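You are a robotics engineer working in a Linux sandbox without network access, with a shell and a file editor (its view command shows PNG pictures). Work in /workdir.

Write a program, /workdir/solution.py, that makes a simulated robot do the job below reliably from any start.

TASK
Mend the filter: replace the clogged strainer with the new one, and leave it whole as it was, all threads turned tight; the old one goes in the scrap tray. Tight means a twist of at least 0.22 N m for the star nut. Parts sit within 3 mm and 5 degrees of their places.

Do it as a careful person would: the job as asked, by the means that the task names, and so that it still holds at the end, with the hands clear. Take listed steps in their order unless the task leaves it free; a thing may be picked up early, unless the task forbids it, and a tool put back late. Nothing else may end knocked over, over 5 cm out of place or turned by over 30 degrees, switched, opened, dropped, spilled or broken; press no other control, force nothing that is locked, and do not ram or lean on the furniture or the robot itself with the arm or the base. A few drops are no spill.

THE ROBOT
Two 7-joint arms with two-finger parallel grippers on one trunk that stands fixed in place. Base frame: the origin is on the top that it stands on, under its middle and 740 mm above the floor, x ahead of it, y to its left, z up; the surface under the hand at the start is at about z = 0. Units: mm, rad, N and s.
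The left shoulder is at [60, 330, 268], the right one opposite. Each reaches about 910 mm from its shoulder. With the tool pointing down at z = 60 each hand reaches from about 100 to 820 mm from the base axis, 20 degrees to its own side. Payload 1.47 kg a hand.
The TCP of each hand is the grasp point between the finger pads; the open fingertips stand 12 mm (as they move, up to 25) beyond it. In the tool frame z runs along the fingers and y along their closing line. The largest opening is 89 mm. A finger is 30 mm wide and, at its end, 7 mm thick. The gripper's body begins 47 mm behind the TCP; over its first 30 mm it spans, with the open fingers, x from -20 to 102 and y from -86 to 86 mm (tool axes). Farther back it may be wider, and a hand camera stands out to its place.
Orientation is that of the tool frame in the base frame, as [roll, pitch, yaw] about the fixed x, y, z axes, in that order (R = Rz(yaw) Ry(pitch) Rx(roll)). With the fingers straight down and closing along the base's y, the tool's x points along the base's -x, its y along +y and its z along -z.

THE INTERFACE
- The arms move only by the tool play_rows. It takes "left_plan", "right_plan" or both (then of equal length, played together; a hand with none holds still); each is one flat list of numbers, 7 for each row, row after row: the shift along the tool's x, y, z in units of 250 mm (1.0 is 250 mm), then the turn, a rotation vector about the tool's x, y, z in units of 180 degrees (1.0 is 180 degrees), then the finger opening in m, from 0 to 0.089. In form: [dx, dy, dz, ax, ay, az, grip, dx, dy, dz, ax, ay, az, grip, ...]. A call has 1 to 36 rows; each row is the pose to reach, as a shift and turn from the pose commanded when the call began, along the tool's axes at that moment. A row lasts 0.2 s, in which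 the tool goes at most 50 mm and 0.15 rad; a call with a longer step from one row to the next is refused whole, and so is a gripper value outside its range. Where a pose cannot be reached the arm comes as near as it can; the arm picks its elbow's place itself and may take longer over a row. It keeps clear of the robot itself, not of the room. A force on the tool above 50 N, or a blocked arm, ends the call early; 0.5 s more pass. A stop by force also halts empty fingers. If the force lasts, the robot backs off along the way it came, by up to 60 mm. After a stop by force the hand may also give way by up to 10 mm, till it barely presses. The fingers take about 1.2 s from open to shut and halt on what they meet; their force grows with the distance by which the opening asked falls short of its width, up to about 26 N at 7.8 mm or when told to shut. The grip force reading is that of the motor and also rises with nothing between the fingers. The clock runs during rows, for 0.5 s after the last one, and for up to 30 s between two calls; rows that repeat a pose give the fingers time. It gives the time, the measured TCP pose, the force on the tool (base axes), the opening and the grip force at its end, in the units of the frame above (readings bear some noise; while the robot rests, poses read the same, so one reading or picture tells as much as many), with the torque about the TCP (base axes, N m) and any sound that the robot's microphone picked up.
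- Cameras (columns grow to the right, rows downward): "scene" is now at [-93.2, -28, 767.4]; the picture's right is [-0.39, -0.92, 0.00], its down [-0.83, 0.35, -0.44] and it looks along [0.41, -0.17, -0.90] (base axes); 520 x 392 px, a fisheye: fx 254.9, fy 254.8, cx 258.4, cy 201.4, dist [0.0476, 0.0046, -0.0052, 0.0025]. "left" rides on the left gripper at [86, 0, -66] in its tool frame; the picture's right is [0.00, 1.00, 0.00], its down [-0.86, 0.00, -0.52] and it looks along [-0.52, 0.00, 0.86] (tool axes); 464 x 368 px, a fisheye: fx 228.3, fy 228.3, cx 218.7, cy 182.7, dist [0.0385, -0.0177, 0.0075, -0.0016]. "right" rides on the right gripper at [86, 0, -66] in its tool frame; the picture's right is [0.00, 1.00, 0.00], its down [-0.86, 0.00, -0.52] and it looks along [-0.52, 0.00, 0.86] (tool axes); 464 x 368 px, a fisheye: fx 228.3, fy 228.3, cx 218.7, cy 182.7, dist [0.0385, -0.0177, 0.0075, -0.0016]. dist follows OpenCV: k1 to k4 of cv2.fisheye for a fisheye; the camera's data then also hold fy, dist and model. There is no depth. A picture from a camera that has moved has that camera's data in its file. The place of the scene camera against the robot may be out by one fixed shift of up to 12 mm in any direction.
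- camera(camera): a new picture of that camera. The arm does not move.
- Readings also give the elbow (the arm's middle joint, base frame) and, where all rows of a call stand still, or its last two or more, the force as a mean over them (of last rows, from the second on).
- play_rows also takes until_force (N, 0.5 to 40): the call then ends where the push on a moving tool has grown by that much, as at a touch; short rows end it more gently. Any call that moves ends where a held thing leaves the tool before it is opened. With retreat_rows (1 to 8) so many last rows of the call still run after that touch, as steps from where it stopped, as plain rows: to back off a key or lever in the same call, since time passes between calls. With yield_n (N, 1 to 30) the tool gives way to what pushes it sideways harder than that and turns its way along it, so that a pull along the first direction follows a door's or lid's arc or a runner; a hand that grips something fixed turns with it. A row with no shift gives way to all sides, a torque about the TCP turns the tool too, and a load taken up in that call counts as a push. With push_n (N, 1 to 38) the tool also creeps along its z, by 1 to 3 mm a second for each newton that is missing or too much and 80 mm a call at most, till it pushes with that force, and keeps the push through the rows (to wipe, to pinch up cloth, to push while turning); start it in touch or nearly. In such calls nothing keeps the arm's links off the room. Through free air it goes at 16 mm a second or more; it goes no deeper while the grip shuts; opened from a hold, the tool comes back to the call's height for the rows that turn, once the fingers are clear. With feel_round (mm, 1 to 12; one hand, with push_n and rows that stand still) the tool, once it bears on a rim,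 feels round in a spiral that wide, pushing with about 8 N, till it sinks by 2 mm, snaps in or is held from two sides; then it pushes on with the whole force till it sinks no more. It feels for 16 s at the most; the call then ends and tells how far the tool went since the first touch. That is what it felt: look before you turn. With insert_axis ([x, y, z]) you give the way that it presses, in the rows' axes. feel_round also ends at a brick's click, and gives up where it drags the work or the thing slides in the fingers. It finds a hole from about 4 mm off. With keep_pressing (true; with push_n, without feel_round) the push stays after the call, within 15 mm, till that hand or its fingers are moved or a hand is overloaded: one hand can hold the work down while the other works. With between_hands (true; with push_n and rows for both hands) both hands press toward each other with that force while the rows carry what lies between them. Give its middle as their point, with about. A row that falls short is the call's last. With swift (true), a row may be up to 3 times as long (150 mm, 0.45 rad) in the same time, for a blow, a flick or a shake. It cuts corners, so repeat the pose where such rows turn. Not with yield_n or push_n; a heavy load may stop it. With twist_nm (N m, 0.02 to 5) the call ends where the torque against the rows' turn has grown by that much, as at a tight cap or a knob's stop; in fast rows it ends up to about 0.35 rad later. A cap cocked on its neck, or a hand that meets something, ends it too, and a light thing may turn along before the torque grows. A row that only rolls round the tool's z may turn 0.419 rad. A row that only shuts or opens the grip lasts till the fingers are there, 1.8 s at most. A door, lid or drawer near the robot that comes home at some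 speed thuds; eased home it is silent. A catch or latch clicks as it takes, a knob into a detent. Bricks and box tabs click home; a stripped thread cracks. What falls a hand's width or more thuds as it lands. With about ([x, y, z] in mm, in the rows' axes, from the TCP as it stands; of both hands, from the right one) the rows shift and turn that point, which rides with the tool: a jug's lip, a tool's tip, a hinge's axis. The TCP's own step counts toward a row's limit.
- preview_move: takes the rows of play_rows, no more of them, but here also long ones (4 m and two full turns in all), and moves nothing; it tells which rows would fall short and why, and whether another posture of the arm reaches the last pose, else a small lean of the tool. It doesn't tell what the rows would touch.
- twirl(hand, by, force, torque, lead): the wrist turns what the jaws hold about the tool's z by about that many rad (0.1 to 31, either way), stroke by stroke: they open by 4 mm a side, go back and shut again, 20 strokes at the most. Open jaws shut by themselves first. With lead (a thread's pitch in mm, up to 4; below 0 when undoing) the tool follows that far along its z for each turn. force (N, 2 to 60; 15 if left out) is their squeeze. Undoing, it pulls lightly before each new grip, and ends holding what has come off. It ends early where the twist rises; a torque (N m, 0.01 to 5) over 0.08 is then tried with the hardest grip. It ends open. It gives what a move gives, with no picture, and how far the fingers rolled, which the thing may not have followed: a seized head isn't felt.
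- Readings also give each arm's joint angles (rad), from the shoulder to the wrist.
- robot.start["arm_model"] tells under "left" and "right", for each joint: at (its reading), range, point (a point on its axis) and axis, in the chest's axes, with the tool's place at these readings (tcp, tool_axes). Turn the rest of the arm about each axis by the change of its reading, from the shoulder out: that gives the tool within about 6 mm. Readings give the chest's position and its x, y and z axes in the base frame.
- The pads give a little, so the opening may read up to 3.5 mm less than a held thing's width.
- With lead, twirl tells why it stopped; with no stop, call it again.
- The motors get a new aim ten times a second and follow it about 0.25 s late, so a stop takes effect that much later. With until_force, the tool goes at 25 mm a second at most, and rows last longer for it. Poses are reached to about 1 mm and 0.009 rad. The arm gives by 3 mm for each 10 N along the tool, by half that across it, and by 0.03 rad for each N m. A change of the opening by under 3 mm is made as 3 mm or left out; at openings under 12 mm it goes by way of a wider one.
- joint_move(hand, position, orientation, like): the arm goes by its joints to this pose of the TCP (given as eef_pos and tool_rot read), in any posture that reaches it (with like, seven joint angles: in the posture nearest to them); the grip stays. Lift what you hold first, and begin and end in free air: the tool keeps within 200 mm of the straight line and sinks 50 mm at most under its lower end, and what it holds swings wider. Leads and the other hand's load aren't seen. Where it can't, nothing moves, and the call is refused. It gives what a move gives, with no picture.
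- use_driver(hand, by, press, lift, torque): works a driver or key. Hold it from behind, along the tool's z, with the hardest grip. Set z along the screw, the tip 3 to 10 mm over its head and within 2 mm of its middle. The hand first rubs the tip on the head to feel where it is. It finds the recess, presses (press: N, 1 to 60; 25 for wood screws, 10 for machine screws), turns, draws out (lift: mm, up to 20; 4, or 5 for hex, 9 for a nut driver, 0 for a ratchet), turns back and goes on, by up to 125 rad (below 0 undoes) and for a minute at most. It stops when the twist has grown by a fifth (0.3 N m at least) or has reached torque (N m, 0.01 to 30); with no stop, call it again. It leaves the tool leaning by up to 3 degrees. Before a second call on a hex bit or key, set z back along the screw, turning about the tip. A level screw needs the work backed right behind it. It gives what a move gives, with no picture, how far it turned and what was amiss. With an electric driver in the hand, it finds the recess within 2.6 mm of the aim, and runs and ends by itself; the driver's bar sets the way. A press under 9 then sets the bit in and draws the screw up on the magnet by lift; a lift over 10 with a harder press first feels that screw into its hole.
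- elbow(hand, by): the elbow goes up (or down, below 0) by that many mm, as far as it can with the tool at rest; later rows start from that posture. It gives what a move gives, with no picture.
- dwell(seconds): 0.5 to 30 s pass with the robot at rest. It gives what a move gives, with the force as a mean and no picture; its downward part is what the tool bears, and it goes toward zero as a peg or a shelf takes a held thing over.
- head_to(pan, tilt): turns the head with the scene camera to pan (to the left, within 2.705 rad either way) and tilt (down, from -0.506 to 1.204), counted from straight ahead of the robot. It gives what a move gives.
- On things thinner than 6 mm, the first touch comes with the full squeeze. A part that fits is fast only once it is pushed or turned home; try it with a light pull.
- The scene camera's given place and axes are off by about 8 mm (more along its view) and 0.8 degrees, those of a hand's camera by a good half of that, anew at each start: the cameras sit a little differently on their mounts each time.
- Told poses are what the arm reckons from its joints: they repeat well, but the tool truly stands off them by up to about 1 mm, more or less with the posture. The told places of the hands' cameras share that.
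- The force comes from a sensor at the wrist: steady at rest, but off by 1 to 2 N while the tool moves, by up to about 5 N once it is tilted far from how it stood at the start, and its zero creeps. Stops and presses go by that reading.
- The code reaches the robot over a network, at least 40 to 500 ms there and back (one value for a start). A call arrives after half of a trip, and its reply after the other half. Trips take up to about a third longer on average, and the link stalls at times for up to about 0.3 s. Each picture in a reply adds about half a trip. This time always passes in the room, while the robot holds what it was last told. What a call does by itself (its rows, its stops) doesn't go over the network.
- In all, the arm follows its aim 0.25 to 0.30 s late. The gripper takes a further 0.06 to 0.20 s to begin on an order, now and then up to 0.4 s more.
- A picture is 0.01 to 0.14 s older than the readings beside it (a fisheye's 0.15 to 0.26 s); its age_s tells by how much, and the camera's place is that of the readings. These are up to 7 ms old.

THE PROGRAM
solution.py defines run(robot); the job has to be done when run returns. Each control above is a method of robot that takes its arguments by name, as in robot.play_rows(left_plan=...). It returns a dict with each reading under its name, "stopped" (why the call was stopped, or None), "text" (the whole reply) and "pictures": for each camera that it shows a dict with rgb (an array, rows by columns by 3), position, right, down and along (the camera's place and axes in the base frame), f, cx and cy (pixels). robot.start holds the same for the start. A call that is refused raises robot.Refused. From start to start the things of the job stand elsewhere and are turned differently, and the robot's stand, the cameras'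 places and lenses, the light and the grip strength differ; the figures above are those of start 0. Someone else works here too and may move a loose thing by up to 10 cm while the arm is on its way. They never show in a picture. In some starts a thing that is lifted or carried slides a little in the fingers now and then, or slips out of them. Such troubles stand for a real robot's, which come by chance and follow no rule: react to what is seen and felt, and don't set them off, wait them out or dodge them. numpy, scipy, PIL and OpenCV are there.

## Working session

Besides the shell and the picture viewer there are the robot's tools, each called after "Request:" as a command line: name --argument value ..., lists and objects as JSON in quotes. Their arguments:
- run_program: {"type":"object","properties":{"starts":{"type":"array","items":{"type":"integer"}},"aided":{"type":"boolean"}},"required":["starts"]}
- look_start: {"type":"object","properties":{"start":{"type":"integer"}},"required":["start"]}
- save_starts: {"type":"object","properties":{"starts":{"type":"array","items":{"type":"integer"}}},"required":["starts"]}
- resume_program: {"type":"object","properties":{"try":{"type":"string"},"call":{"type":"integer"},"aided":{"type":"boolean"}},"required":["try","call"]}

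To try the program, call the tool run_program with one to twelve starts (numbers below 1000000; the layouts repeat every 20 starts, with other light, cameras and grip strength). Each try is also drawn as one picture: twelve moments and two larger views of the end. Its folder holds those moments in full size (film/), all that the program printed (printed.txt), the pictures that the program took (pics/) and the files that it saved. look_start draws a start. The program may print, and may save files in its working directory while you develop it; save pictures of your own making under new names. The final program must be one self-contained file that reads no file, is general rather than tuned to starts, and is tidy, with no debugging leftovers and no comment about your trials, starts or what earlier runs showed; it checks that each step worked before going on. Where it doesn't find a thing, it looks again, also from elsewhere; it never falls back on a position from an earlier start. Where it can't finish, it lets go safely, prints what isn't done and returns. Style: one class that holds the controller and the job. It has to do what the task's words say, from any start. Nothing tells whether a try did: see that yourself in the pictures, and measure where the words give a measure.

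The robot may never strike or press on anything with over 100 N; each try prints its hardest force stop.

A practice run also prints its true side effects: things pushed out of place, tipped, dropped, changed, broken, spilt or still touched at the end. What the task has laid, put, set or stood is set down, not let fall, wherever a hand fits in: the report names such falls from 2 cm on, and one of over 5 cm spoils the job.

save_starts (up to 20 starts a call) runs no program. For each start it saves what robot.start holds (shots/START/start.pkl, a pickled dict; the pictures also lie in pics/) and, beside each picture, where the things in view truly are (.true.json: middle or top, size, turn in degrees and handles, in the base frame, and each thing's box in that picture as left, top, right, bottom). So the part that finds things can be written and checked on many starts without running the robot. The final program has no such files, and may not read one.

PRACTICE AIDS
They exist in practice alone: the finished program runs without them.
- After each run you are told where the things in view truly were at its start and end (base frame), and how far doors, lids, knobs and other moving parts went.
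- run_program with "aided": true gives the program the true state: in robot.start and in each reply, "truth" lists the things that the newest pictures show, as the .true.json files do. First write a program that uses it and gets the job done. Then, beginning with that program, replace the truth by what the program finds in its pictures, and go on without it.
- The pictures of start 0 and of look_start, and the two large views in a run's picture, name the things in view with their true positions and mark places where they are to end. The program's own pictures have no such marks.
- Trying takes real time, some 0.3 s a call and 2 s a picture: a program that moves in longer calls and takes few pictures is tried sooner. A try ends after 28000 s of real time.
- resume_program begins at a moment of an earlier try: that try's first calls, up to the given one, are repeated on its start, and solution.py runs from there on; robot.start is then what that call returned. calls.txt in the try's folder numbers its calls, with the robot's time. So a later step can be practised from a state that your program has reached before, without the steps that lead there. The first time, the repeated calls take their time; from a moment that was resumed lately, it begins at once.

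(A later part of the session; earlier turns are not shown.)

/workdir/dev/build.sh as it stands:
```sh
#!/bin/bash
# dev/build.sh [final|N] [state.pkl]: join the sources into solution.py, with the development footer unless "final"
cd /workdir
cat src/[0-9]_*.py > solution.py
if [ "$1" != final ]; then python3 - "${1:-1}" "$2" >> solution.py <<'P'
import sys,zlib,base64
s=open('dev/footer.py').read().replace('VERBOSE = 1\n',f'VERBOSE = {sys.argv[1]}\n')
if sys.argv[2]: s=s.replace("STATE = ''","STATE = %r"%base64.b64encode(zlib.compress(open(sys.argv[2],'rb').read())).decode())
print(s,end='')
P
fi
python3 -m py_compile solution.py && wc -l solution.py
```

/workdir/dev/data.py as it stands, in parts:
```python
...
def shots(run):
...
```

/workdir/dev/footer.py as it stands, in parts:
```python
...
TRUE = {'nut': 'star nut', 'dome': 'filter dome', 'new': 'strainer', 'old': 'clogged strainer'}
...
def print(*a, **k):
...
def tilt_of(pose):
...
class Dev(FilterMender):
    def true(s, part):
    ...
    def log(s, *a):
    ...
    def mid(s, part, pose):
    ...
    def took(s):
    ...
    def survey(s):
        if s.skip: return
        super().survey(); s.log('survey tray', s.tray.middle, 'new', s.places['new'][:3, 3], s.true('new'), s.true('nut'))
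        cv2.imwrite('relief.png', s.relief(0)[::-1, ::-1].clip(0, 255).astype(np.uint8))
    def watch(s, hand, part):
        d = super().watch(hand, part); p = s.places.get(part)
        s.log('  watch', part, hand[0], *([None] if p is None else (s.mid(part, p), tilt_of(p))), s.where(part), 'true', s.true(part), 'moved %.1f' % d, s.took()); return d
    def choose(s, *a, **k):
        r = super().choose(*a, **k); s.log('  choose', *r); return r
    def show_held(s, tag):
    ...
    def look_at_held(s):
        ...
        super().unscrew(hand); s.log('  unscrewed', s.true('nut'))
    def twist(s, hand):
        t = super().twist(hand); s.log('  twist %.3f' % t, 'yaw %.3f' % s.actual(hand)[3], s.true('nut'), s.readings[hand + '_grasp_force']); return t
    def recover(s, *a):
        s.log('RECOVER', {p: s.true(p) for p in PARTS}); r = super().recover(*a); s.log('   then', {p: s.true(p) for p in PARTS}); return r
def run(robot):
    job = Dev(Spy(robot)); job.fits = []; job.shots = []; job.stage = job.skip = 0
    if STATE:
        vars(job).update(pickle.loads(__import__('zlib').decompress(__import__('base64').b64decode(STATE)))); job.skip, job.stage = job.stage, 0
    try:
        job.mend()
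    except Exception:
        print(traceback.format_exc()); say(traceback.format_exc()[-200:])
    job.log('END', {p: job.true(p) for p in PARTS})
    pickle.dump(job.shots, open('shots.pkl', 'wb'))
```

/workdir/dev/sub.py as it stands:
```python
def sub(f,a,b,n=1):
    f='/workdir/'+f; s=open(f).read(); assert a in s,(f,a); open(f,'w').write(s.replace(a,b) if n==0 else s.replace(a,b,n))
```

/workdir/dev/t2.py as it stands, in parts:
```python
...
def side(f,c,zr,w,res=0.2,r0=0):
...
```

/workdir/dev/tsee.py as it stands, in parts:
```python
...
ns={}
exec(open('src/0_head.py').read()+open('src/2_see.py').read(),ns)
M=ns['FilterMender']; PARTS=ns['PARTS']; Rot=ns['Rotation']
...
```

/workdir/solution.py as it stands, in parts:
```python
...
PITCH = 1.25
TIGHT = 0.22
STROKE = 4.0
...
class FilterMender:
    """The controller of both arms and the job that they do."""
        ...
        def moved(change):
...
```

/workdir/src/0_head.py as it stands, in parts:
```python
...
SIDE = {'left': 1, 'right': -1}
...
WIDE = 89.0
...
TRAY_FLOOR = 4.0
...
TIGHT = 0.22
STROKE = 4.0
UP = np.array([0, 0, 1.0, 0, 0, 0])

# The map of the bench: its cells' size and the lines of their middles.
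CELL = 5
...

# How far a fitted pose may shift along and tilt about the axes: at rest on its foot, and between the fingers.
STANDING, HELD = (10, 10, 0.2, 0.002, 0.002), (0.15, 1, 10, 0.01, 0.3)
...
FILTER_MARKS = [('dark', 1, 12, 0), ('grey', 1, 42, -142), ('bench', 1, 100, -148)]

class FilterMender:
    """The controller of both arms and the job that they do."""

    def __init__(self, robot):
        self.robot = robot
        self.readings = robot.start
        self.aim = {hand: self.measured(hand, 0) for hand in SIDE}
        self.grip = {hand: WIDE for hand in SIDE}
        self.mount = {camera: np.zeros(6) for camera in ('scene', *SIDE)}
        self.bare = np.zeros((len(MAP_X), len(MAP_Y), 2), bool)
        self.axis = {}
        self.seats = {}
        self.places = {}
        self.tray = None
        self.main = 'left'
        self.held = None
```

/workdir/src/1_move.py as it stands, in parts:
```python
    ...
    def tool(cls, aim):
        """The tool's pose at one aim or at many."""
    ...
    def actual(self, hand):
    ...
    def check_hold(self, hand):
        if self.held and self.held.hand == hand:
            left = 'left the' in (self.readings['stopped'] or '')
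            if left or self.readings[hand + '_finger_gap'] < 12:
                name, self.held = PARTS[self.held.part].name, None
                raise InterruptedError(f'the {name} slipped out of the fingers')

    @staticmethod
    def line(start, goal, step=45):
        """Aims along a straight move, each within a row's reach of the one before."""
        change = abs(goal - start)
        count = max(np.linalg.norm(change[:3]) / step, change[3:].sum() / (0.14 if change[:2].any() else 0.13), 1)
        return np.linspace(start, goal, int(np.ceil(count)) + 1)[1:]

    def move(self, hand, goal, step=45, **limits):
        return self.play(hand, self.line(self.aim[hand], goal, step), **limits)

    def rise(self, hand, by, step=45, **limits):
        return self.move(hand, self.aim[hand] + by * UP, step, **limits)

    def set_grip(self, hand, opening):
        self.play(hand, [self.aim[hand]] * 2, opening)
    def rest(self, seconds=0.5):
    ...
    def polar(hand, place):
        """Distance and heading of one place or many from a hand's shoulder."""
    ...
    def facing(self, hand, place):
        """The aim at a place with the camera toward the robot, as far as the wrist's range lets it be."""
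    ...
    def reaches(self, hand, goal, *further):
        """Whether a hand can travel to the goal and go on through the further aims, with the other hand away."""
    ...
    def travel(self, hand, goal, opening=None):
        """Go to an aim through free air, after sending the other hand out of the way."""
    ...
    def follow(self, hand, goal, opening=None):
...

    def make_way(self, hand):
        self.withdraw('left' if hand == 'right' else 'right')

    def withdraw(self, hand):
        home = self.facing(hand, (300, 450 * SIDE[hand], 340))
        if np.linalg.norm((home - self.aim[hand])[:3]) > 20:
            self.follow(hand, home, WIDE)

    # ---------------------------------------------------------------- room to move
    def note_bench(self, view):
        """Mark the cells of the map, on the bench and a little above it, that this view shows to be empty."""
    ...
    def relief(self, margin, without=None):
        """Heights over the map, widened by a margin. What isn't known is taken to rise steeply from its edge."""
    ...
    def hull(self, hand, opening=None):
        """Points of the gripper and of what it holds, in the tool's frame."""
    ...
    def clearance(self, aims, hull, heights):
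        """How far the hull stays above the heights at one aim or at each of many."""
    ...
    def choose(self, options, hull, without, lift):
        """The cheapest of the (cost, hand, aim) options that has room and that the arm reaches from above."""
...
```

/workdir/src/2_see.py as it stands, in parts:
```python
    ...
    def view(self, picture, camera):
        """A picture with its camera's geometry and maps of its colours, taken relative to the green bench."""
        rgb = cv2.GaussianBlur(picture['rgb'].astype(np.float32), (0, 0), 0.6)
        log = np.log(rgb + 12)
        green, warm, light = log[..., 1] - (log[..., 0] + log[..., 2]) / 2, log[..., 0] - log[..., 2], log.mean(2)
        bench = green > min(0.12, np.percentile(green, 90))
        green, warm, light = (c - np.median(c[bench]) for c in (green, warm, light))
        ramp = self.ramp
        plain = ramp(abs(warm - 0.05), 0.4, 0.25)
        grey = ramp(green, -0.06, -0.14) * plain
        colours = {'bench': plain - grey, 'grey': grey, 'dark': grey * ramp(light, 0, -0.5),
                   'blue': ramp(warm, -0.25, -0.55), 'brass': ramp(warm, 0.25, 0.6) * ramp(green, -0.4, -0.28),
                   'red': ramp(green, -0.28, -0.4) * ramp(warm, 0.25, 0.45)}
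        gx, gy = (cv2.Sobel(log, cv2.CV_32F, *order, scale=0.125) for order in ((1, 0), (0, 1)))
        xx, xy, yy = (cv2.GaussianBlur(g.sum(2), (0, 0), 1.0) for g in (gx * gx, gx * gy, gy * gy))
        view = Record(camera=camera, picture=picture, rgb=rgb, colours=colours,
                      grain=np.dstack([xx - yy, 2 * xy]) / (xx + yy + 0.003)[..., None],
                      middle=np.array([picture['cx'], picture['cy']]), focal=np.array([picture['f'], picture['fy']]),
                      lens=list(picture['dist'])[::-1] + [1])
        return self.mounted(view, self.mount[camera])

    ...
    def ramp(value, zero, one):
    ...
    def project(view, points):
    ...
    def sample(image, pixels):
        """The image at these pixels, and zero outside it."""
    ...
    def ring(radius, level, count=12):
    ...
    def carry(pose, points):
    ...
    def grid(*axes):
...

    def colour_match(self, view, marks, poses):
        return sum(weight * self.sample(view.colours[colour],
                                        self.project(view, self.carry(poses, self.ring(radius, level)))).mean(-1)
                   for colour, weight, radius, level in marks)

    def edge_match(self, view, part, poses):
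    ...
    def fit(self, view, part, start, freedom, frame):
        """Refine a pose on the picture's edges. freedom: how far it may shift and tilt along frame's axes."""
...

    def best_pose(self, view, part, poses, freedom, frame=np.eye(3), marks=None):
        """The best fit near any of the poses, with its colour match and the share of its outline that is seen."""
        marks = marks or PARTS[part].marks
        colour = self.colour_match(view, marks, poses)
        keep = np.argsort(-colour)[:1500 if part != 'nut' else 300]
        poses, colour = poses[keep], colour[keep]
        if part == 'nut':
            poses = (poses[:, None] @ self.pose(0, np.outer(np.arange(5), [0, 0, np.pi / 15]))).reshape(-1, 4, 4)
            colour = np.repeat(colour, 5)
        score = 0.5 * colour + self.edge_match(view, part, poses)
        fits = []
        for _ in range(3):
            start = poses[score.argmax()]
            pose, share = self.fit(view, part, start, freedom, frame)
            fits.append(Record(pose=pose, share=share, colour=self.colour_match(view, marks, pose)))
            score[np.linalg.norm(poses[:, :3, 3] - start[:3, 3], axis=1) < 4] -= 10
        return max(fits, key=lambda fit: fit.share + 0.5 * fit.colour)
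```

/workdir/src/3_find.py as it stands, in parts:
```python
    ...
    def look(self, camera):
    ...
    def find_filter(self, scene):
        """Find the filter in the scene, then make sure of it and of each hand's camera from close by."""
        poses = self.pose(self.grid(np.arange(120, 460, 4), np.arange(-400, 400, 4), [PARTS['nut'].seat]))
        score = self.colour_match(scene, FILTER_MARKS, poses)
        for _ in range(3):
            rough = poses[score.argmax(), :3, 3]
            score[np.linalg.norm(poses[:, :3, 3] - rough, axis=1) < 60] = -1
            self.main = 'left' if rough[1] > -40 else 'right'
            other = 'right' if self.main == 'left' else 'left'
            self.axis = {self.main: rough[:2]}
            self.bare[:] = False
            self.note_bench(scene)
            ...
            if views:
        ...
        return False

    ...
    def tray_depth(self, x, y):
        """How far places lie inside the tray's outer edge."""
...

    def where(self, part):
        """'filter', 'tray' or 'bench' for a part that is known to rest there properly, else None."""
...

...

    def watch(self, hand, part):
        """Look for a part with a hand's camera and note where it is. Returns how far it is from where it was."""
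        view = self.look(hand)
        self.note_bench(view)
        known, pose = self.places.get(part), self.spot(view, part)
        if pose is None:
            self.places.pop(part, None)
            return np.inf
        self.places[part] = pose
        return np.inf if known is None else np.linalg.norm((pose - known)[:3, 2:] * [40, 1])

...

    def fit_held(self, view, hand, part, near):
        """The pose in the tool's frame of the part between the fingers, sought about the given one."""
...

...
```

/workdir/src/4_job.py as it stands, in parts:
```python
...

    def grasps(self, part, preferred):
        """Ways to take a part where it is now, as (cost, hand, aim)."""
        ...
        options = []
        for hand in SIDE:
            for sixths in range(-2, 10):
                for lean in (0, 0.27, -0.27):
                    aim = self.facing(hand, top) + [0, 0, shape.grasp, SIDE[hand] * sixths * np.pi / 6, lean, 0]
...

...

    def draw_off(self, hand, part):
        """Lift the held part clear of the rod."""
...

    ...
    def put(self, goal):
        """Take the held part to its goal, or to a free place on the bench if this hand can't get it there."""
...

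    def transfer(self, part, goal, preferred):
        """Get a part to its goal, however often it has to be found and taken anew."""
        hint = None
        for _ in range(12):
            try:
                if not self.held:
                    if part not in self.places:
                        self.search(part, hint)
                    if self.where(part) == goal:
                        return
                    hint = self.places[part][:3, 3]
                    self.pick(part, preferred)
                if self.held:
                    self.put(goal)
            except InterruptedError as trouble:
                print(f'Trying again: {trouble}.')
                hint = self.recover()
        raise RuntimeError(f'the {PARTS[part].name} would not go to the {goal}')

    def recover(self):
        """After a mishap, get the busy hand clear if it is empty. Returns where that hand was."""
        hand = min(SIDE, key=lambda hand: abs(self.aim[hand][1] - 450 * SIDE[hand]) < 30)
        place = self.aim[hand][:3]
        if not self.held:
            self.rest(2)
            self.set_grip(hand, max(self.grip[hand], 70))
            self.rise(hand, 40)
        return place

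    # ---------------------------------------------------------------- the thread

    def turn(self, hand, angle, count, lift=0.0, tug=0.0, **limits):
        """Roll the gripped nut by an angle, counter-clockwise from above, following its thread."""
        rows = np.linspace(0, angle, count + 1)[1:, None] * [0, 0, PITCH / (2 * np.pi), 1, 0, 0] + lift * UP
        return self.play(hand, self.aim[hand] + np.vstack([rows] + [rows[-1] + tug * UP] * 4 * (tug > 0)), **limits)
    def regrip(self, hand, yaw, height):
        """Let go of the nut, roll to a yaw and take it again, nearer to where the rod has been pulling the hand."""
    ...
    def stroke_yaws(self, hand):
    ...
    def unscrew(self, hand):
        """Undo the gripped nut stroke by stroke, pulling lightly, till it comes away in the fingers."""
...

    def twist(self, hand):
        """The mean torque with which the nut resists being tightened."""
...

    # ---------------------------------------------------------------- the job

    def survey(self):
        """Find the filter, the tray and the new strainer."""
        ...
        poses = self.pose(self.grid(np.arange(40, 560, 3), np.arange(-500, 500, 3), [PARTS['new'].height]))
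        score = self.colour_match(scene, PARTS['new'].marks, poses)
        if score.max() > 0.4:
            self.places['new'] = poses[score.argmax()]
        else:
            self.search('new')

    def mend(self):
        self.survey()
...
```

```bash
cd /workdir && python3 - <<'P'
import sys,re; sys.path.insert(0,'dev')
from sub import sub
H='src/0_head.py'; s=open(H).read()
a=s.index('# How far a fitted pose'); b=s.index('class FilterMender')
s=s[:a]+'''# How far a fitted pose may shift along and tilt about its axes: standing, fallen, and between the fingers.
STANDING, FALLEN, HELD = (10, 10, 0.2, 0.002, 0.002), (5, 5, 5, 0.1, 0.1), (0.15, 1, 10, 0.01, 0.3)

# How a part rests, which is also the face of it that looks up.
UPRIGHT, LYING, INVERTED = 1, 0, -1

# How the colour changes outward across a rim.
ANY, LIGHTER, DARKER, WARMER, COOLER = (0, 0, 0), (0.6,) * 3, (-0.6,) * 3, (0.7, 0, -0.7), (-0.7, 0, 0.7)

# seat: height of the top on the filter. grasp, brim: how far beyond an end the TCP is, alone and when two hands hold.
# rims: radius, level, lobe height, face that shows it, shown from the side, colour change.
# wall: radius and two levels of the plain side. marks, for each way to rest: colour, weight, radius, level.
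PARTS = {
    'nut': Record(
        name='star nut', radius=20, height=18, seat=148, grasp=9, brim=16.5, wall=None,
        rims=[(6.3, 0, 0, UPRIGHT, False, DARKER), (4, 0, 0, UPRIGHT, False, LIGHTER),
              (18.5, 0, 1.5, UPRIGHT, True, ANY), (18.5, -16.5, 1.5, INVERTED, True, LIGHTER)],
        marks={UPRIGHT: [('light', 0.7, 5.2, 0), ('light', -0.7, 11, 0), ('bench', -0.5, 12, 0), ('grey', 0.3, 12, 0)],
               LYING: [('dark', 0.5, 19, -4), ('dark', 0.5, 19, -14), ('dark', -0.5, 28, -9)],
               INVERTED: [('dark', 1, 12, -18), ('dark', -0.5, 30, -18)]}),
    'dome': Record(
        name='dome', radius=28, height=90, seat=130, grasp=-8, brim=-6, wall=(27, -32, -85),
        rims=[(28, 0, 0, UPRIGHT, True, ANY), (4.8, 0, 0, UPRIGHT, False, ANY), (28, -12, 0, LYING, True, ANY),
              (25, -12, 0, INVERTED, False, ANY), (9, -12, 0, INVERTED, False, ANY),
              (27, -90, 0, INVERTED, True, ANY)],
        marks={UPRIGHT: [('grey', 0.5, 12, 0), ('grey', 0.5, 23, 0), ('grey', -0.3, 35, 0), ('blue', -1, 16, 0)],
               LYING: [('grey', 0.4, 28, -6), ('grey', 0.3, 27, -45), ('grey', 0.3, 27, -80), ('grey', -0.5, 36, -45)],
               INVERTED: [('grey', 0.6, 17, -12), ('grey', 0.4, 17, -90), ('grey', -0.3, 35, -90)]}),
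    'new': Record(
        name='new strainer', radius=19, height=72, seat=112, grasp=0, brim=-2, wall=(18, -30, -60),
        rims=[(19, 0, 0, UPRIGHT, True, WARMER), (9.5, -1.5, 0, UPRIGHT, False, ANY), (19, -8, 0, LYING, True, WARMER),
              (18.5, -64, 0, LYING, True, COOLER), (19, -72, 0, INVERTED, True, WARMER)],
        marks={UPRIGHT: [('blue', 1, 15, 0), ('blue', -0.5, 28, 0)],
               LYING: [('blue', 0.5, 19, -4), ('blue', 0.5, 19, -68), ('blue', -0.5, 18, -36)]}),
    'old': Record(
        name='clogged strainer', radius=19, height=72, seat=112, grasp=0, brim=-2, wall=(18, -30, -60),
        rims=[(19, 0, 0, UPRIGHT, True, ANY), (9.5, -1.5, 0, UPRIGHT, False, ANY), (19, -8, 0, LYING, True, ANY),
              (18.5, -64, 0, LYING, True, COOLER), (19, -72, 0, INVERTED, True, ANY)],
        marks={UPRIGHT: [('grey', 0.4, 15, 0), ('brass', 0.8, 12, -75)],
               LYING: [('grey', 0.3, 19, -4), ('grey', 0.3, 19, -68), ('brass', 0.6, 18, -52)]}),
}
FILTER = Record(marks={UPRIGHT: [('dark', 1, 12, 0), ('grey', 1, 42, -142), ('bench', 1, 100, -148)]})


'''+s[b:]
s=s.replace("STROKE = 4.0\n","STROKE = 4.0\nPOSTURE = [1.1, -0.5, -0.4, 2.0, -0.2, 1.6, -2.4]\nMEETING = np.array([350.0, 0, 345])\n")
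s=s.replace("        self.places = {}\n","        self.places = {}\n        self.last_seen = {}\n")
open(H,'w').write(s)

sub('src/1_move.py','''    def withdraw(self, hand):
        home = self.facing(hand, (300, 450 * SIDE[hand], 340))
        if np.linalg.norm((home - self.aim[hand])[:3]) > 20:
            self.follow(hand, home, WIDE)
''','''    def home(self, hand):
        return self.facing(hand, (300, 450 * SIDE[hand], 340))

    def is_home(self, hand):
        return np.linalg.norm((self.home(hand) - self.aim[hand])[:3]) < 20

    def withdraw(self, hand):
        if not self.is_home(hand):
            self.follow(hand, self.home(hand), WIDE)

    def unwind(self, hand):
        """Take a hand home by its joints, into the posture that the unwrapped yaws count from."""
        self.rise(hand, 400 - self.aim[hand][2])
        self.aim[hand] = self.home(hand) + 60 * UP
        turn = Rotation.from_matrix(self.tool(self.aim[hand])[:3, :3]).as_euler('xyz')
        self.readings = self.robot.joint_move(
            hand=hand, position=self.aim[hand][:3].tolist(), orientation=turn.tolist(), like=POSTURE)
        self.move(hand, self.home(hand))
''')

F='src/2_see.py'
sub(F,"""'red': ramp(green, -0.28, -0.4) * ramp(warm, 0.25, 0.45)}""","""'red': ramp(green, -0.28, -0.4) * ramp(warm, 0.25, 0.45), 'light': light}""")
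sub(F,'''    def colour_match(self, view, marks, poses):
        return sum(weight * self.sample(view.colours[colour],
                                        self.project(view, self.carry(poses, self.ring(radius, level)))).mean(-1)
                   for colour, weight, radius, level in marks)
''','''    @staticmethod
    def stance(pose):
        return int(round(0.7 * pose[2, 2] / 0.99))

    def colour_match(self, view, shape, poses):
        """How well the colours suit each of these poses, which all rest the same way. A lying one has its x up."""
        stance, total = self.stance(poses[0]), 0
        for colour, weight, radius, level in shape.marks[stance]:
            points = self.ring(radius, level)
            if stance == LYING:
                points = points[[3, 9] if radius > shape.radius else [-1, 0, 1]]
            total += weight * self.sample(view.colours[colour], self.project(view, self.carry(poses, points))).mean(-1)
        return total
''')
sub(F,"        return int(round(0.7 * pose[2, 2] / 0.99))","        return int(np.sign(pose[2, 2])) if abs(pose[2, 2]) > 0.7 else LYING")
s=open(F).read(); a=s.index('    def best_pose')
s=s[:a]+'''    def best_pose(self, view, part, poses, freedom, frame=None):
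        """The best fit near any of the poses, with its colour match and the share of its outline that is seen."""
        shape = PARTS[part]
        colour = self.colour_match(view, shape, poses)
        keep = np.argsort(-colour)[:1500 if part != 'nut' else 300]
        poses, colour = poses[keep], colour[keep]
        if part == 'nut':
            spins = self.pose(0, np.outer(np.arange(-2, 3), [0, 0, np.pi / 15]))
            poses, colour = (poses[:, None] @ spins).reshape(-1, 4, 4), np.repeat(colour, len(spins))
        score = 0.5 * colour + self.edge_match(view, part, poses)
        fits = []
        for _ in range(3):
            start = poses[score.argmax()]
            pose, share = self.fit(view, part, start, freedom, start[:3, :3] if frame is None else frame)
            colour = self.colour_match(view, shape, np.array([start, pose]))[1]
            fits.append(Record(pose=pose, share=share, colour=colour, score=share + 0.5 * min(colour, 0.8)))
            score[np.linalg.norm(poses[:, :3, 3] - start[:3, 3], axis=1) < 4] -= 10
        return max(fits, key=lambda fit: fit.score)

'''
open(F,'w').write(s)

F='src/3_find.py'
sub(F,"self.colour_match(scene, FILTER_MARKS, poses)","self.colour_match(scene, FILTER, poses)")
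s=open(F).read(); a=s.index('    def where'); b=s.index('    def fit_held')
s=s[:a]+'''    def middle(self, part, pose):
        return pose[..., :3, 3] - pose[..., :3, 2] * PARTS[part].height / 2

    def centred(self, part, middles, turns):
        """The poses of a part at each of the middles in each of the turns."""
        poses = self.pose(np.reshape(middles, (-1, 1, 3)))  @ self.pose(0, turns)
        return poses.reshape(-1, 4, 4) @ self.pose([0, 0, PARTS[part].height / 2])

    def where(self, part):
        """'filter', 'tray' or 'bench' for a part that is known to rest there properly, else None."""
        pose, shape = self.places.get(part), PARTS[part]
        if pose is None:
            return None
        middle = self.middle(part, pose)
        if self.tray is not None and self.tray_depth(*middle[:2]) > 12:
            return 'tray'
        if pose[2, 2] < np.cos(0.06):
            return None
        over_seat = pose[2, 3] - shape.seat
        if np.linalg.norm(middle[:2] - self.axis[self.main]) < 3.5 and -2 < over_seat < (9.5 if part == 'nut' else 2):
            return 'filter'
        return 'bench' if abs(pose[2, 3] - shape.height) < 2 else None

    def refit(self, view, part, pose):
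        """The best fit of a resting part near a pose, which may have had its ends the wrong way round."""
        stance, fits = self.stance(pose), []
        middles = self.middle(part, pose) + self.grid(*[np.arange(-6, 7)] * 2, [0])
        headings = Rotation.from_rotvec(np.outer(np.arange(-3, 4) if stance == LYING else [0], [0, 0, 0.07]))
        for flip in (0, np.pi):
            turns = headings * Rotation.from_matrix(pose[:3, :3]) * Rotation.from_rotvec([flip, 0, 0])
            poses = self.centred(part, middles, turns.as_rotvec())
            if self.stance(poses[0]) in PARTS[part].marks:
                fits.append(self.best_pose(view, part, poses, STANDING if abs(pose[2, 2]) > 0.999 else FALLEN))
        return fits[0] if fits[0].score > fits[-1].score - 0.05 else fits[-1]

    def spot(self, view, part):
        """The likeliest fit of a part that no hand holds: where it was, on the rod, or anywhere and any way up."""
        shape, fits = PARTS[part], []
        if part in self.places:
            fits.append(self.refit(view, part, self.places[part]))
            if fits[0].share > 0.5 and fits[0].colour > 0.45:
                return fits[0]
        on_rod = np.append(self.axis[self.main], shape.seat) + self.grid(*[np.arange(-3, 4)] * 2, range(30))
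        fits.append(self.best_pose(view, part, self.pose(on_rod), (3, 3, 10, 0.03, 0.03)))
        for stance in shape.marks:
            fits += [self.refit(view, part, pose) for pose in self.candidates(view, part, stance)]
        return max(fits, key=lambda fit: fit.score)

    def candidates(self, view, part, stance):
        """A few rough poses, apart from each other and from the other parts, that suit the colours in the view."""
        shape, step = PARTS[part], 3 if stance != LYING or part == 'nut' else 4
        level = shape.radius if stance == LYING else shape.height / 2
        middles = self.grid(np.arange(-60, 620, step), np.arange(-560, 560, step), [level])
        if self.tray is not None:
            middles[:, 2] += TRAY_FLOOR * (self.tray_depth(*middles.T[:2]) > 0)
        possible = np.linalg.norm(middles - view.centre, axis=1) < 450
        for other in set(self.places) - {part}:
            possible &= np.linalg.norm((middles - self.middle(other, self.places[other]))[:, :2], axis=1) > 30
        middles = middles[possible]
        middles = middles[self.sample(1 - view.colours['bench'], self.project(view, middles)) > 0.3]
        if not len(middles):
            return []
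        headings = np.arange(24) * np.pi / 12 if stance == LYING else [0]
        turns = Rotation.from_euler('ZY', self.grid(headings, [(stance - 1) * np.pi / 2])).as_rotvec()
        poses = self.centred(part, middles, turns)
        colour = self.colour_match(view, shape, poses)
        keep = np.argsort(-colour)[:4000]
        poses = poses[keep]
        score, found = colour[keep] + self.edge_match(view, part, poses), []
        while len(found) < 3 and score.max() > 0.4:
            found.append(poses[score.argmax()])
            score[np.linalg.norm(poses[:, :3, 3] - found[-1][:3, 3], axis=1) < 15] = 0
        return found

    def watch(self, hand, part):
        """Look for a part with a hand's camera and note where it is. Returns how far it is from where it was."""
        view = self.look(hand)
        self.note_bench(view)
        found, known = self.spot(view, part), self.forget(part)
        if found.share < 0.5 or found.colour < 0.45:
            return np.inf
        self.places[part], self.sureness = found.pose, found.score
        return np.inf if known is None else np.linalg.norm((found.pose - known)[:3, 2:] * [40, 1])

    def forget(self, part):
        """Take a part off the map, and return the pose that it had there."""
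        if part in self.places:
            self.last_seen[part] = self.places[part][:2, 3]
        return self.places.pop(part, None)

    def search(self, part):
        """Look for a part from above, first where it was last and then all over the bench, till it is plain to see."""
        hint, best = self.last_seen.get(part, self.axis[self.main]), None
        stops = [(x, y) for x in (220, 350, 480) for y in (100, 280, -100, -280)]
        stops += [(120, 100), (120, -100), (330, 470), (330, -470)]
        for stop in [hint + [30, 0]] + sorted(np.array(stops), key=lambda stop: np.linalg.norm(stop - hint)):
            if self.hover(stop):
                self.watch(self.hover(stop), part)
                pose = self.forget(part)
                if pose is not None and (best is None or self.sureness > best[0]):
                    best = self.sureness, pose
                    if self.sureness > 1.0:
                        break
        if best is None:
            raise RuntimeError(f'the {PARTS[part].name} is nowhere to be seen')
        self.places[part] = best[1]

    def hover(self, place):
        """Bring a hand's camera over a place. Returns that hand, or None if neither gets there."""
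        for hand in sorted(SIDE, key=lambda hand: abs(self.polar(hand, place)[0] - 380)):
            aim = self.facing(hand, (*place, 220))
            aim[2] -= min(self.clearance(aim, self.hull(hand), self.relief(15)) - 10, 0)
            if self.reaches(hand, aim):
                self.travel(hand, aim, WIDE)
                return hand
        return None

'''+s[b:]
s=s.replace("""            if self.hover(stop):
                self.watch(self.hover(stop), part)
                pose = self.forget(part)
                if pose is not None and (best is None or self.sureness > best[0]):
                    best = self.sureness, pose
                    if self.sureness > 1.0:
                        break
        if best is None:
            raise RuntimeError(f'the {PARTS[part].name} is nowhere to be seen')
        self.places[part] = best[1]
""","""            hand = self.hover(stop)
            found = hand and self.sight(hand, part)
            if found:
                finds.append(found)
                if found.score > 1.0:
                    break
        if finds:
            self.places[part] = max(finds, key=lambda found: found.score).pose
""").replace("hint, best = self.last_seen.get(part, self.axis[self.main]), None","hint, finds = self.last_seen.get(part, self.axis[self.main]), []")
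s=s.replace('''    def watch(self, hand, part):
        """Look for a part with a hand's camera and note where it is. Returns how far it is from where it was."""
        view = self.look(hand)
        self.note_bench(view)
        found, known = self.spot(view, part), self.forget(part)
        if found.share < 0.5 or found.colour < 0.45:
            return np.inf
        self.places[part], self.sureness = found.pose, found.score
        return np.inf if known is None else np.linalg.norm((found.pose - known)[:3, 2:] * [40, 1])
''','''    def sight(self, hand, part):
        """The fit of a part in a new picture of a hand's camera, if that shows it."""
        view = self.look(hand)
        self.note_bench(view)
        found = self.spot(view, part)
        return found if found.share > 0.5 and found.colour > 0.45 else None

    def watch(self, hand, part):
        """Look for a part and note where it is. Returns how far that is from where it was."""
        found, known = self.sight(hand, part), self.forget(part)
        if found:
            self.places[part] = found.pose
        return np.linalg.norm((found.pose - known)[:3, 2:] * [40, 1]) if found and known is not None else np.inf
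''').replace("3)))  @","3))) @")
open(F,'w').write(s)
P
```

```text
(no output)
```

```bash
cd /workdir && python3 - <<'P'
import sys,re; sys.path.insert(0,'dev')
from sub import sub
F='src/4_job.py'; s=open(F).read()
a=s.index('    def grasps'); b=s.index('    def draw_off')
s=s[:a]+'''    def grasp_point(self, part):
        """Where the TCP takes a part. Of one that has fallen over it leaves the top end free for the other hand."""
        pose, shape = self.places[part], PARTS[part]
        level = {UPRIGHT: shape.grasp, LYING: shape.brim - 41, INVERTED: -shape.height - shape.brim}[self.stance(pose)]
        return np.maximum(pose[:3, 3] + level * pose[:3, 2], [-np.inf, -np.inf, 26.5])

    def grasps(self, part, preferred):
        """Ways to take a part where it is now, as (cost, hand, aim)."""
        pose, point, options = self.places[part], self.grasp_point(part), []
        for hand in SIDE:
            facing = self.facing(hand, point)
            yaws = facing[3] + SIDE[hand] * np.arange(-2, 10) * np.pi / 6
            if self.stance(pose) == LYING:
                yaws = np.arctan2(pose[1, 2], pose[0, 2]) + np.arange(-1, 2) * 2 * np.pi
            for yaw, lean in self.grid(yaws, (0, 0.27, -0.27)):
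                aim = np.array([*point, yaw, lean, 0])
                aim[:3] -= self.tool(aim)[:3, 2] * 11 * abs(lean) * (point[2] < 30 or part == 'nut')
                options.append((3 * (hand != preferred) + 0.6 * abs(yaw - facing[3]) + 20 * abs(lean), hand, aim))
        return options

    def pick(self, part, preferred):
        """Close in on a part, looking on the way, and lift it. Does nothing more if the part has been moved."""
        shape = PARTS[part]
        opening = 2 * shape.radius + 26
        hand, aim = self.choose(self.grasps(part, preferred), self.hull(preferred, opening), part, 80)
        if hand is None:
            raise RuntimeError(f'no hand can get at the {shape.name}')
        offset = aim[:3] - self.grasp_point(part)
        self.travel(hand, aim + 80 * UP, opening)
        for height in (80, 32 - shape.grasp, 0):
            if height < 80 and not self.move(hand, aim + height * UP, 4, until_force=5):
                raise InterruptedError(f'the fingers met something on the way down to the {shape.name}')
            if self.watch(hand, part) > 7:
                self.rise(hand, 80 - height)
                return
            aim[:3] = self.grasp_point(part) + offset
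        seated, place = self.where(part) == 'filter', self.places[part][:2, 3]
        if seated and part in ('nut', 'dome'):
            self.seats[part, hand] = place
        self.move(hand, aim)
        self.set_grip(hand, 0)
        if abs(self.readings[hand + '_finger_gap'] - 2 * shape.radius) > 5:
            raise InterruptedError(f'the fingers did not close on the {shape.name}')
        self.take_hold(hand, part)
        if seated and part == 'nut':
            self.unscrew(hand)
        if np.linalg.norm(place - self.axis[hand]) < 12:
            self.draw_off(hand, part)
        else:
            self.rise(hand, 20, 10)

    def take_hold(self, hand, part):
        """Note how the part sits in the fingers while its pose is known, and what a free fit makes of that."""
        view, resting = self.look(hand), self.forget(part)
        found = self.refit(view, part, resting)
        if found.share > 0.45 and found.pose[:3, 2] @ resting[:3, 2] > 0.9:
            resting = found.pose
        pose = np.linalg.inv(self.tool(self.actual(hand))) @ resting
        seen = self.fit_held(view, hand, part, pose)
        bias = np.zeros(6) if seen is None else np.append((pose - seen)[:3, 3], np.cross(seen[:3, 2], pose[:3, 2]))
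        self.held = Record(hand=hand, part=part, pose=pose, bias=bias)

    def hand_over(self):
        """Turn a part that was picked up lying or upside down: the other hand takes it by its top in mid-air."""
        giver, part = self.held.hand, self.held.part
        taker, shape = self.other(giver), PARTS[part]
        back = np.array([0, 90 * SIDE[giver], 0, 0, 0, 0])
        self.travel(giver, np.array([*MEETING, SIDE[giver] * 1.5 * np.pi, 0, 0]) + back)
        self.look_at_held()
        pose = self.held.pose
        offer = np.array([*MEETING, self.aim[giver][3], np.arctan2(pose[0, 2], pose[2, 2]) + np.pi / 2, 0])
        offer[:3] -= self.tool(offer)[:3, :3] @ pose[:3, 3]
        take = np.array([*MEETING - [0, shape.brim * SIDE[giver], 0], SIDE[taker] * np.pi / 2, -np.pi / 2, 0])
        self.move(giver, offer + back)
        self.follow(taker, take * [1, 1, 1, 1, 0, 1] - back, 2 * shape.radius + 26)
        self.move(taker, take - back)
        self.move(giver, offer, 15)
        self.move(taker, take - back / 2, 15)
        self.move(taker, take, 3, until_force=5)
        self.set_grip(taker, 0)
        taken = abs(self.readings[taker + '_finger_gap'] - 2 * shape.radius) < 5
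        if taken:
            pose = np.linalg.inv(self.tool(self.actual(taker))) @ self.tool(self.actual(giver)) @ pose
            self.held = Record(hand=taker, part=part, pose=pose, bias=np.zeros(6))
        self.set_grip(giver if taken else taker, 2 * shape.radius + 26)
        self.move(taker, take - back, 15)
        self.move(giver, offer + back)
        for hand in (giver, taker):
            self.move(hand, self.aim[hand] * [1, 1, 1, 1, 0, 1])
        if not taken:
            raise InterruptedError(f'the other hand missed the {shape.name}')

'''+s[b:]
a=s.index('    def transfer'); b=s.index('    # ---------------------------------------------------------------- the thread')
s=s[:a]+'''    def transfer(self, part, goal, preferred):
        """Get a part to its goal, however often it has to be found and taken anew."""
        for _ in range(14):
            try:
                if not self.held:
                    for missing in [name for name in PARTS if name not in self.places]:
                        self.search(missing)
                    if part not in self.places:
                        raise RuntimeError(f'the {PARTS[part].name} is nowhere to be seen')
                    if self.where(part) == goal:
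                        return
                    self.pick(part, preferred)
                elif self.held.pose[2, 2] > -0.5:
                    self.hand_over()
                    self.put('bench')
                else:
                    self.put(goal)
            except InterruptedError as trouble:
                print(f'Trying again: {trouble}.')
                self.recover()
        raise RuntimeError(f'the {PARTS[part].name} would not go to the {goal}')

    def recover(self):
        """After a mishap, get empty hands clear, and trust no loose part to be where it was."""
        self.rest(2)
        for hand in SIDE:
            if not (self.is_home(hand) or self.held and self.held.hand == hand):
                self.set_grip(hand, max(self.grip[hand], 70))
                self.rise(hand, 40)
        for part in list(self.places):
            if self.where(part) not in ('filter', 'tray'):
                self.forget(part)

'''+s[b:]
a=s.index('    def twist'); b=s.index('    # ---------------------------------------------------------------- the job')
s=s[:a]+'''    def wring(self, hand):
        """Turn the snug nut on in small steps till it is well tight or the pads slip. Returns the mean torque."""
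        torques = []
        while len(torques) < 45 and (len(torques) < 20 or np.mean(torques[-20:]) < TIGHT + 0.12):
            self.turn(hand, -0.03, 1)
            torques.append(self.readings[hand + '_torque'][2])
        return np.mean(torques[-20:])

    def tighten(self):
        """Run the nut down the rod and turn it tight."""
        hand, shape = self.main, PARTS['nut']
        low, high = self.stroke_yaws(hand)
        height, torques = self.places['nut'][2, 3] + shape.grasp, [0]
        aim = np.array([*self.axis[hand], height, low if hand == 'left' else high, 0, 0])
        self.travel(hand, aim + 36 * UP, 56)
        self.move(hand, aim, 4, until_force=5)
        for _ in range(16):
            self.regrip(hand, high, height)
            if not self.turn(hand, -STROKE, 11, lift=-0.5, twist_nm=0.15):
                self.regrip(hand, high, height)
                torques.append(self.wring(hand))
                if max(torques) > TIGHT + 0.04 or sum(torque > 0.1 for torque in torques) > 2:
                    break
            height = max(height - PITCH * STROKE / (2 * np.pi), shape.seat + shape.grasp)
        self.set_grip(hand, 56)
        self.rise(hand, 45, 15)
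        self.places['nut'][2, 3] = shape.seat
        self.watch(hand, 'nut')
        if self.where('nut') != 'filter' or max(torques) < TIGHT:
            raise RuntimeError(f'the star nut holds only {max(torques):.2f} N m')

'''+s[b:]
s=s.replace('''        for hand in SIDE:
            self.withdraw(hand)
        for pan, tilt in''','''        for hand in SIDE:
            self.unwind(hand)
        for pan, tilt in''')
s=s.replace("self.colour_match(scene, PARTS['new'].marks, poses)","self.colour_match(scene, PARTS['new'], poses)")
s=s.replace('''            self.places['new'] = poses[score.argmax()]
        else:
            self.search('new')
''','''            self.places['new'] = poses[score.argmax()]
''')
a=s.index('    def mend')
s=s[:a]+'''    def scrap(self):
        self.transfer('old', 'tray', 'left' if self.tray.middle[1] > 0 else 'right')

    def clear_away(self):
        """Set down whatever is still held, and take the hands away."""
        try:
            if self.held:
                self.put('bench')
            for hand in SIDE:
                if not self.is_home(hand):
                    self.set_grip(hand, max(self.grip[hand], 60))
                    self.withdraw(hand)
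        except (RuntimeError, InterruptedError, self.robot.Refused) as trouble:
            print(f'The hands are not clear: {trouble}.')

    def mend(self):
        steps = [('find the parts', self.survey),
                 ('take the star nut off', lambda: self.transfer('nut', 'bench', self.main)),
                 ('take the dome off', lambda: self.transfer('dome', 'bench', self.main)),
                 ('scrap the clogged strainer', self.scrap),
                 ('fit the new strainer', lambda: self.transfer('new', 'filter', self.main)),
                 ('put the dome back', lambda: self.transfer('dome', 'filter', self.main)),
                 ('put the star nut back', lambda: self.transfer('nut', 'filter', self.main)),
                 ('tighten the star nut', self.tighten)]
        try:
            while steps:
                steps[0][1]()
                steps.pop(0)
            print('The filter is mended.')
        except (RuntimeError, InterruptedError, self.robot.Refused) as trouble:
            print(f"Gave up because {trouble}. Not done: {', '.join(name for name, _ in steps)}.")
        self.clear_away()


def run(robot):
    FilterMender(robot).mend()
'''
open(F,'w').write(s)
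sub('src/1_move.py','''    def make_way(self, hand):
        self.withdraw('left' if hand == 'right' else 'right')
''','''    @staticmethod
    def other(hand):
        return 'left' if hand == 'right' else 'right'

    def make_way(self, hand):
        self.withdraw(self.other(hand))
''')
sub('src/3_find.py',"other = 'right' if self.main == 'left' else 'left'","other = self.other(self.main)")
sub('src/1_move.py','''                name, self.held = PARTS[self.held.part].name, None
                raise InterruptedError(f'the {name} slipped out of the fingers')''','''                part, self.held = self.held.part, None
                self.last_seen[part] = self.actual(hand)[:2]
                raise InterruptedError(f'the {PARTS[part].name} slipped out of the fingers')''')
D='dev/footer.py'
sub(D,'''    def twist(s, hand):
        t = super().twist(hand); s.log('  twist %.3f' % t, 'yaw %.3f' % s.actual(hand)[3], s.true('nut'), s.readings[hand + '_grasp_force']); return t
''','''    def turn(s, hand, *a, **k):
        r = super().turn(hand, *a, **k); s.turns.append([*s.readings[hand + '_torque'], s.actual(hand)[3], *[t['yaw'] for t in s.robot.truth or [] if t['name'] == 'star nut']]); return r
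    def wring(s, hand):
        s.turns = []; a = s.true('nut'); t = super().wring(hand); s.log('  wring %.3f' % t, len(s.turns), a, s.true('nut'), s.readings[hand + '_grasp_force'])
        pickle.dump(s.turns, open(f'wring_{s.robot.n}.pkl', 'wb')); return t
    def hand_over(s):
        s.log('  HAND OVER'); super().hand_over(); s.show_held('handed')
    def search(s, part):
        s.log('  search', part); super().search(part)
''')
sub(D,'''    def watch(s, hand, part):
        d = super().watch(hand, part); p = s.places.get(part)
        s.log('  watch', part, hand[0], *([None] if p is None else (s.mid(part, p), tilt_of(p))), s.where(part), 'true', s.true(part), 'moved %.1f' % d, s.took()); return d
''','''    def sight(s, hand, part):
        f = super().sight(hand, part); fits = s.took(); s.shots[-1].update(part=part, found=f and f.pose)
        s.log('  sight', part, hand[0], *([None] if f is None else (s.mid(part, f.pose), tilt_of(f.pose), '%.2f %.2f' % (f.share, f.colour))), 'true', s.true(part), '' if f else max(fits, default=0)); return f
''')
sub(D,"job.fits = []; job.shots = [];","job.fits = []; job.shots = []; job.turns = [];")
sub(D,"s.log('survey tray', s.tray.middle, 'new', s.places['new'][:3, 3],","s.log('survey tray', s.tray.middle, 'new', s.places.get('new', np.eye(4))[:3, 3],")
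sub(D,"        job.mend()\n","        job.trial() if hasattr(job, 'trial') else job.mend()\n")
P
dev/build.sh && cat > dev/x1.py <<'P'


def trial(s):
    s.survey()
    s.transfer('nut', 'bench', 'left'); s.transfer('dome', 'bench', 'left')
    flip = s.pose(0, [np.pi, 0, 0])
    for part in ('new', 'nut', 'old', 'dome'):
        while not s.held: s.pick(part, 'left')
        h = s.held
        s.travel(h.hand, np.array([*MEETING, SIDE[h.hand] * 1.5 * np.pi, 0, 0]) + [0, 90, 0, 0, 0, 0])
        if part == 'nut': pass
        h.pose = h.pose @ s.pose([0, 0, -PARTS[part].height]) @ flip
        s.look_at_held = lambda: s.look(s.held.hand)
        s.hand_over(); s.put('bench'); del s.look_at_held
        p = s.places.get(part)
        if p is None:
            t = [t for t in s.robot.truth if t['name'] == TRUE[part]][0]; s.places[part] = p = s.pose([*t['centre'][:2], PARTS[part].height])
        hand = s.hover(p[:2, 3] + [30, 0]); s.look(hand); s.rise(hand, -80); s.look(hand)
    s.clear_away()
Dev.trial = trial
P
cat dev/x1.py >> solution.py
```

```text
1194 solution.py
```

Request:
run_program --starts '[1]' --aided true

```text
start 1: the program ran to its end; ended at 438 s after 238 calls; force stops 0; side effects: wj filter nut is still touched; picture: runs/019_start1/film.png
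truly, at the start (base frame, mm): strainer middle [233.0, 225.0, 36.0], turned 27.0 degrees; filter dome middle [290.0, 100.0, 85.0], turned -90.0 degrees; star nut middle [290.0, 100.0, 139.0], turned -90.0 degrees; clogged strainer middle [290.0, 100.0, 76.0], turned -90.0 degrees; scrap top [320.0, -260.0, 4.0], turned -90.0 degrees; leaflet middle [485.0, 185.0, 133.0], turned -94.0 degrees; scrap tray middle [320.0, -260.0, 18.0], turned -90.0 degrees
truly, at the end (base frame, mm): strainer middle [382.0, -92.0, 36.0], turned 162.0 degrees; filter dome middle [280.0, -70.0, 45.0], turned -90.0 degrees; star nut middle [349.0, 116.0, 328.0], turned 83.0 degrees; clogged strainer middle [290.0, 100.0, 76.0], turned -90.0 degrees; scrap top [320.0, -260.0, 4.0], turned -90.0 degrees; leaflet middle [485.0, 185.0, 133.0], turned -94.0 degrees; scrap tray middle [320.0, -260.0, 18.0], turned -90.0 degrees
            ~~~~~~~~~~~~~~~~~^^
  File "solution.py", line 830, in hand_over
    raise InterruptedError(f'the other hand missed the {shape.name}')
InterruptedError: the other hand missed the star nut
```

```bash
cd /workdir && cut -c1-200 runs/019_start1/log.txt | grep -v "bias" | tail -70
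```

```text
#37 t=41 calibrate left from [284. 104. 148.] 7 mount [ 0.85 -1.2   5.42  4.34 -3.71  9.69] axis [291.3   99.98] [(0.82, 0.68), (0.85, 0.68), (0.8, 0.64), (0.72, 0.67), (0.93, 0.53), (0.75, 0.67), (0.
#66 t=77 calibrate right from [291.3   99.98 148.  ] 7 mount [ 2.46  3.16 -0.36 -3.74  3.68  4.16] axis [290.25 100.81] [(0.9, 0.63), (0.86, 0.73), (0.89, 0.65), (0.76, 0.68), (0.85, 0.8), (0.83, 0.71
#66 t=77 survey tray [ 328.7  -249.11] new [238. 220.  72.] (233 225 36 t0 y27) (290 100 139 t0 y-90)
#66 t=77 TRANSFER nut bench left
#68 t=84   choose left [291.3   99.98 157.     0.     0.     0.  ]
#71 t=88   sight nut l [291.3  100.36 139.  ] 0.0 0.83 0.67 true (290 100 139 t0 y-90) 
#74 t=93   sight nut l [291.2  100.09 138.98] 0.0 0.75 0.71 true (290 100 139 t0 y-90) 
#77 t=97   sight nut l [291.3  100.13 138.96] 0.0 0.78 0.66 true (290 100 139 t0 y-90) 
#81 t=102   hold nut [0.51 0.71 9.  ] [-0.23  0.1 ] mid [291.23 100.22 138.9 ] true (290 100 139 t0 y-90) gap 39.9 27.3 F [ 0.23 -0.34  0.91] [(0.77, 0.75), (0.61, 0.61), (0.78, 0.75)]
#101 t=192   unscrewed (290 100 155 t0 y44)
#103 t=193   choose left [180.47 -10.71  27.     0.     0.     0.  ]
#107 t=203   held nut [-1.45  0.71 10.3 ] [0.72 0.01] mid [182.35 -10.25  32.91] true (180 -10 34 t0 y174) gap 39.6 26.8 F [ 0.31 -0.13 -0.33] [(0.82, 0.76)]
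#114 t=212   sight nut l [178.73 -10.22   9.  ] 0.0 0.87 0.69 true (178 -10 9 t0 y174) 
#114 t=212 TRANSFER dome bench left
#115 t=212   choose left [291.3   99.98 122.     0.     0.     0.  ]
#119 t=218   sight dome l [291.69  98.79  84.96] 0.0 0.66 0.78 true (290 100 85 t0 y-90) 
#122 t=223   sight dome l [291.88 100.15  84.92] 0.1 0.58 0.77 true (290 100 85 t0 y-90) 
#125 t=228   sight dome l [290.39 100.61  84.94] 0.0 0.66 0.74 true (290 100 85 t0 y-90) 
#129 t=232   hold dome [-1.2   0.63 -7.77] [0.18 0.02] mid [291.29 101.    84.86] true (289 101 85 t0 y-90) gap 56.1 27.8 F [ 0.49 -0.25  0.35] [(0.69, 0.73), (0.46, 0.75), (0.71, 0.73)]
#131 t=239   choose left [278.78 -70.63  82.24   0.    -0.     0.  ]
#135 t=245   held dome [-0.28  0.87 -8.24] [-0.69 -0.41] mid [278.17 -69.45  70.05] true (278 -69 70 t1 y-90) gap 56.1 26.9 F [ 0.21  0.07 -1.62] [(0.78, 0.78)]
#142 t=254   sight dome l [281.18 -70.51  44.93] 0.0 0.67 0.95 true (280 -70 45 t0 y-90) 
#143 t=254   choose left [238. 220.  72.   0.   0.   0.]
#148 t=261   sight new l [234.72 224.96  35.98] 0.0 0.73 1.00 true (233 225 36 t0 y27) 
#151 t=266   sight new l [308.7  255.51  35.89] 0.0 0.91 0.92 true (307 255 36 t0 y24) 
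#153 t=274   choose left [308.7  255.5   71.89   0.11   0.     0.  ]
#156 t=277   sight new l [308.49 255.35  35.85] 0.0 0.80 1.00 true (307 255 36 t0 y24) 
#159 t=282   sight new l [308.91 255.85  35.77] 0.1 0.82 1.00 true (307 255 36 t0 y24) 
#162 t=287   sight new l [308.59 255.99  35.64] 0.1 0.66 0.95 true (307 255 36 t0 y24) 
#166 t=291   hold new [0.4  0.9  0.25] [-0.1  -0.03] mid [308.64 256.43  35.55] true (307 255 36 t0 y24) gap 37.2 27.2 F [0.05 0.03 0.47] [(0.68, 0.75), (0.74, 0.74)]
#169 t=302   HAND OVER
#184 t=336   handed new [ 0.25  2.08 -1.15] [-0.3  0.1] mid [351.64 -87.84 309.95] true (349 -89 309 t180 y72) gap 37.2 28.3 F [-0.3  0.1  0.4] []
#186 t=343   choose right [380.26 -92.08  70.85   0.     0.01   0.  ]
#197 t=358   sight new r [382.14 -91.2   35.95] 0.0 0.86 1.00 true (382 -92 36 t180 y162) 
#206 t=368   choose left [178.73 -10.22  27.     0.     0.     0.  ]
#210 t=374   sight nut l [179.01 -10.05   9.  ] 0.0 0.90 0.67 true (178 -10 9 t0 y174) 
#213 t=380   sight nut l [178.65 -10.12   8.99] 0.0 0.90 0.72 true (178 -10 9 t0 y174) 
#216 t=384   sight nut l [178.67 -10.38   9.  ] 0.0 0.88 0.69 true (178 -10 9 t0 y174) 
#220 t=389   hold nut [-0.11  0.9   7.7 ] [0.01 0.09] mid [178.82  -8.28   9.  ] true (178 -8 9 t0 y173) gap 39.6 27.3 F [0.26 0.23 0.25] [(0.75, 0.73), (0.51, 0.73), (0.76, 0.73)]
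#223 t=400   HAND OVER
Traceback (most recent call last):
  File "solution.py", line 1190, in run
    job.trial() if hasattr(job, 'trial') else job.mend()
    ~~~~~~~~~^^
  File "solution.py", line 1208, in trial
    s.hand_over(); s.put('bench'); del s.look_at_held
    ~~~~~~~~~~~^^
  File "solution.py", line 1178, in hand_over
    s.log('  HAND OVER'); super().hand_over(); s.show_held('handed')
                          ~~~~~~~~~~~~~~~~~^^
  File "solution.py", line 830, in hand_over
    raise InterruptedError(f'the other hand missed the {shape.name}')
InterruptedError: the other hand missed the star nut

#238 t=438 END {'nut': '(349 116 328 t0 y83)', 'dome': '(280 -70 45 t0 y-90)', 'new': '(382 -92 36 t180 y162)', 'old': '(290 100 76 t0 y-90)'}
```

```bash
cd /workdir && ls runs/019_start1/*.pkl && sed -i "s/for part in ('new', 'nut', 'old', 'dome'):/PARTS['nut'].grasp = 16.5\n    for part in ('nut', 'old', 'dome'):/" dev/x1.py && dev/build.sh 1 runs/019_start1/state_114.pkl && cat dev/x1.py >> solution.py; sed -n '112,116p' runs/019_start1/calls.txt | cut -c1-150
```

```text
runs/019_start1/shots.pkl
runs/019_start1/state_114.pkl
runs/019_start1/state_66.pkl
1194 solution.py
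112 211.2 s play_rows
113 212.4 s dwell
114 212.6 s camera
115 213.7 s preview_move
116 215.1 s play_rows
```

Request:
resume_program --try "019_start1" --call 114 --aided true

```text
start 1: the program ran to its end; ended at 272 s after 37 calls; force stops 0; side effects: none; picture: runs/020_start1/film.png
truly, at the start (base frame, mm): strainer middle [233.0, 225.0, 36.0], turned 27.0 degrees; filter dome middle [290.0, 100.0, 85.0], turned -90.0 degrees; star nut middle [290.0, 100.0, 139.0], turned -90.0 degrees; clogged strainer middle [290.0, 100.0, 76.0], turned -90.0 degrees; scrap top [320.0, -260.0, 4.0], turned -90.0 degrees; leaflet middle [485.0, 185.0, 133.0], turned -94.0 degrees; scrap tray middle [320.0, -260.0, 18.0], turned -90.0 degrees
truly, at the end (base frame, mm): strainer middle [233.0, 225.0, 36.0], turned 27.0 degrees; filter dome middle [281.0, -70.0, 45.0], turned -90.0 degrees; star nut middle [206.0, -81.0, 9.0], turned 180.0 degrees; scrap top [320.0, -260.0, 4.0], turned -90.0 degrees; scrap tray middle [320.0, -260.0, 18.0], turned -90.0 degrees; leaflet middle [485.0, 185.0, 133.0], turned -94.0 degrees
'left')
                      ~~~~~~^^^^^^^^^^^^^^
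  File "solution.py", line 766, in pick
    raise RuntimeError(f'no hand can get at the {shape.name}')
RuntimeError: no hand can get at the star nut
```

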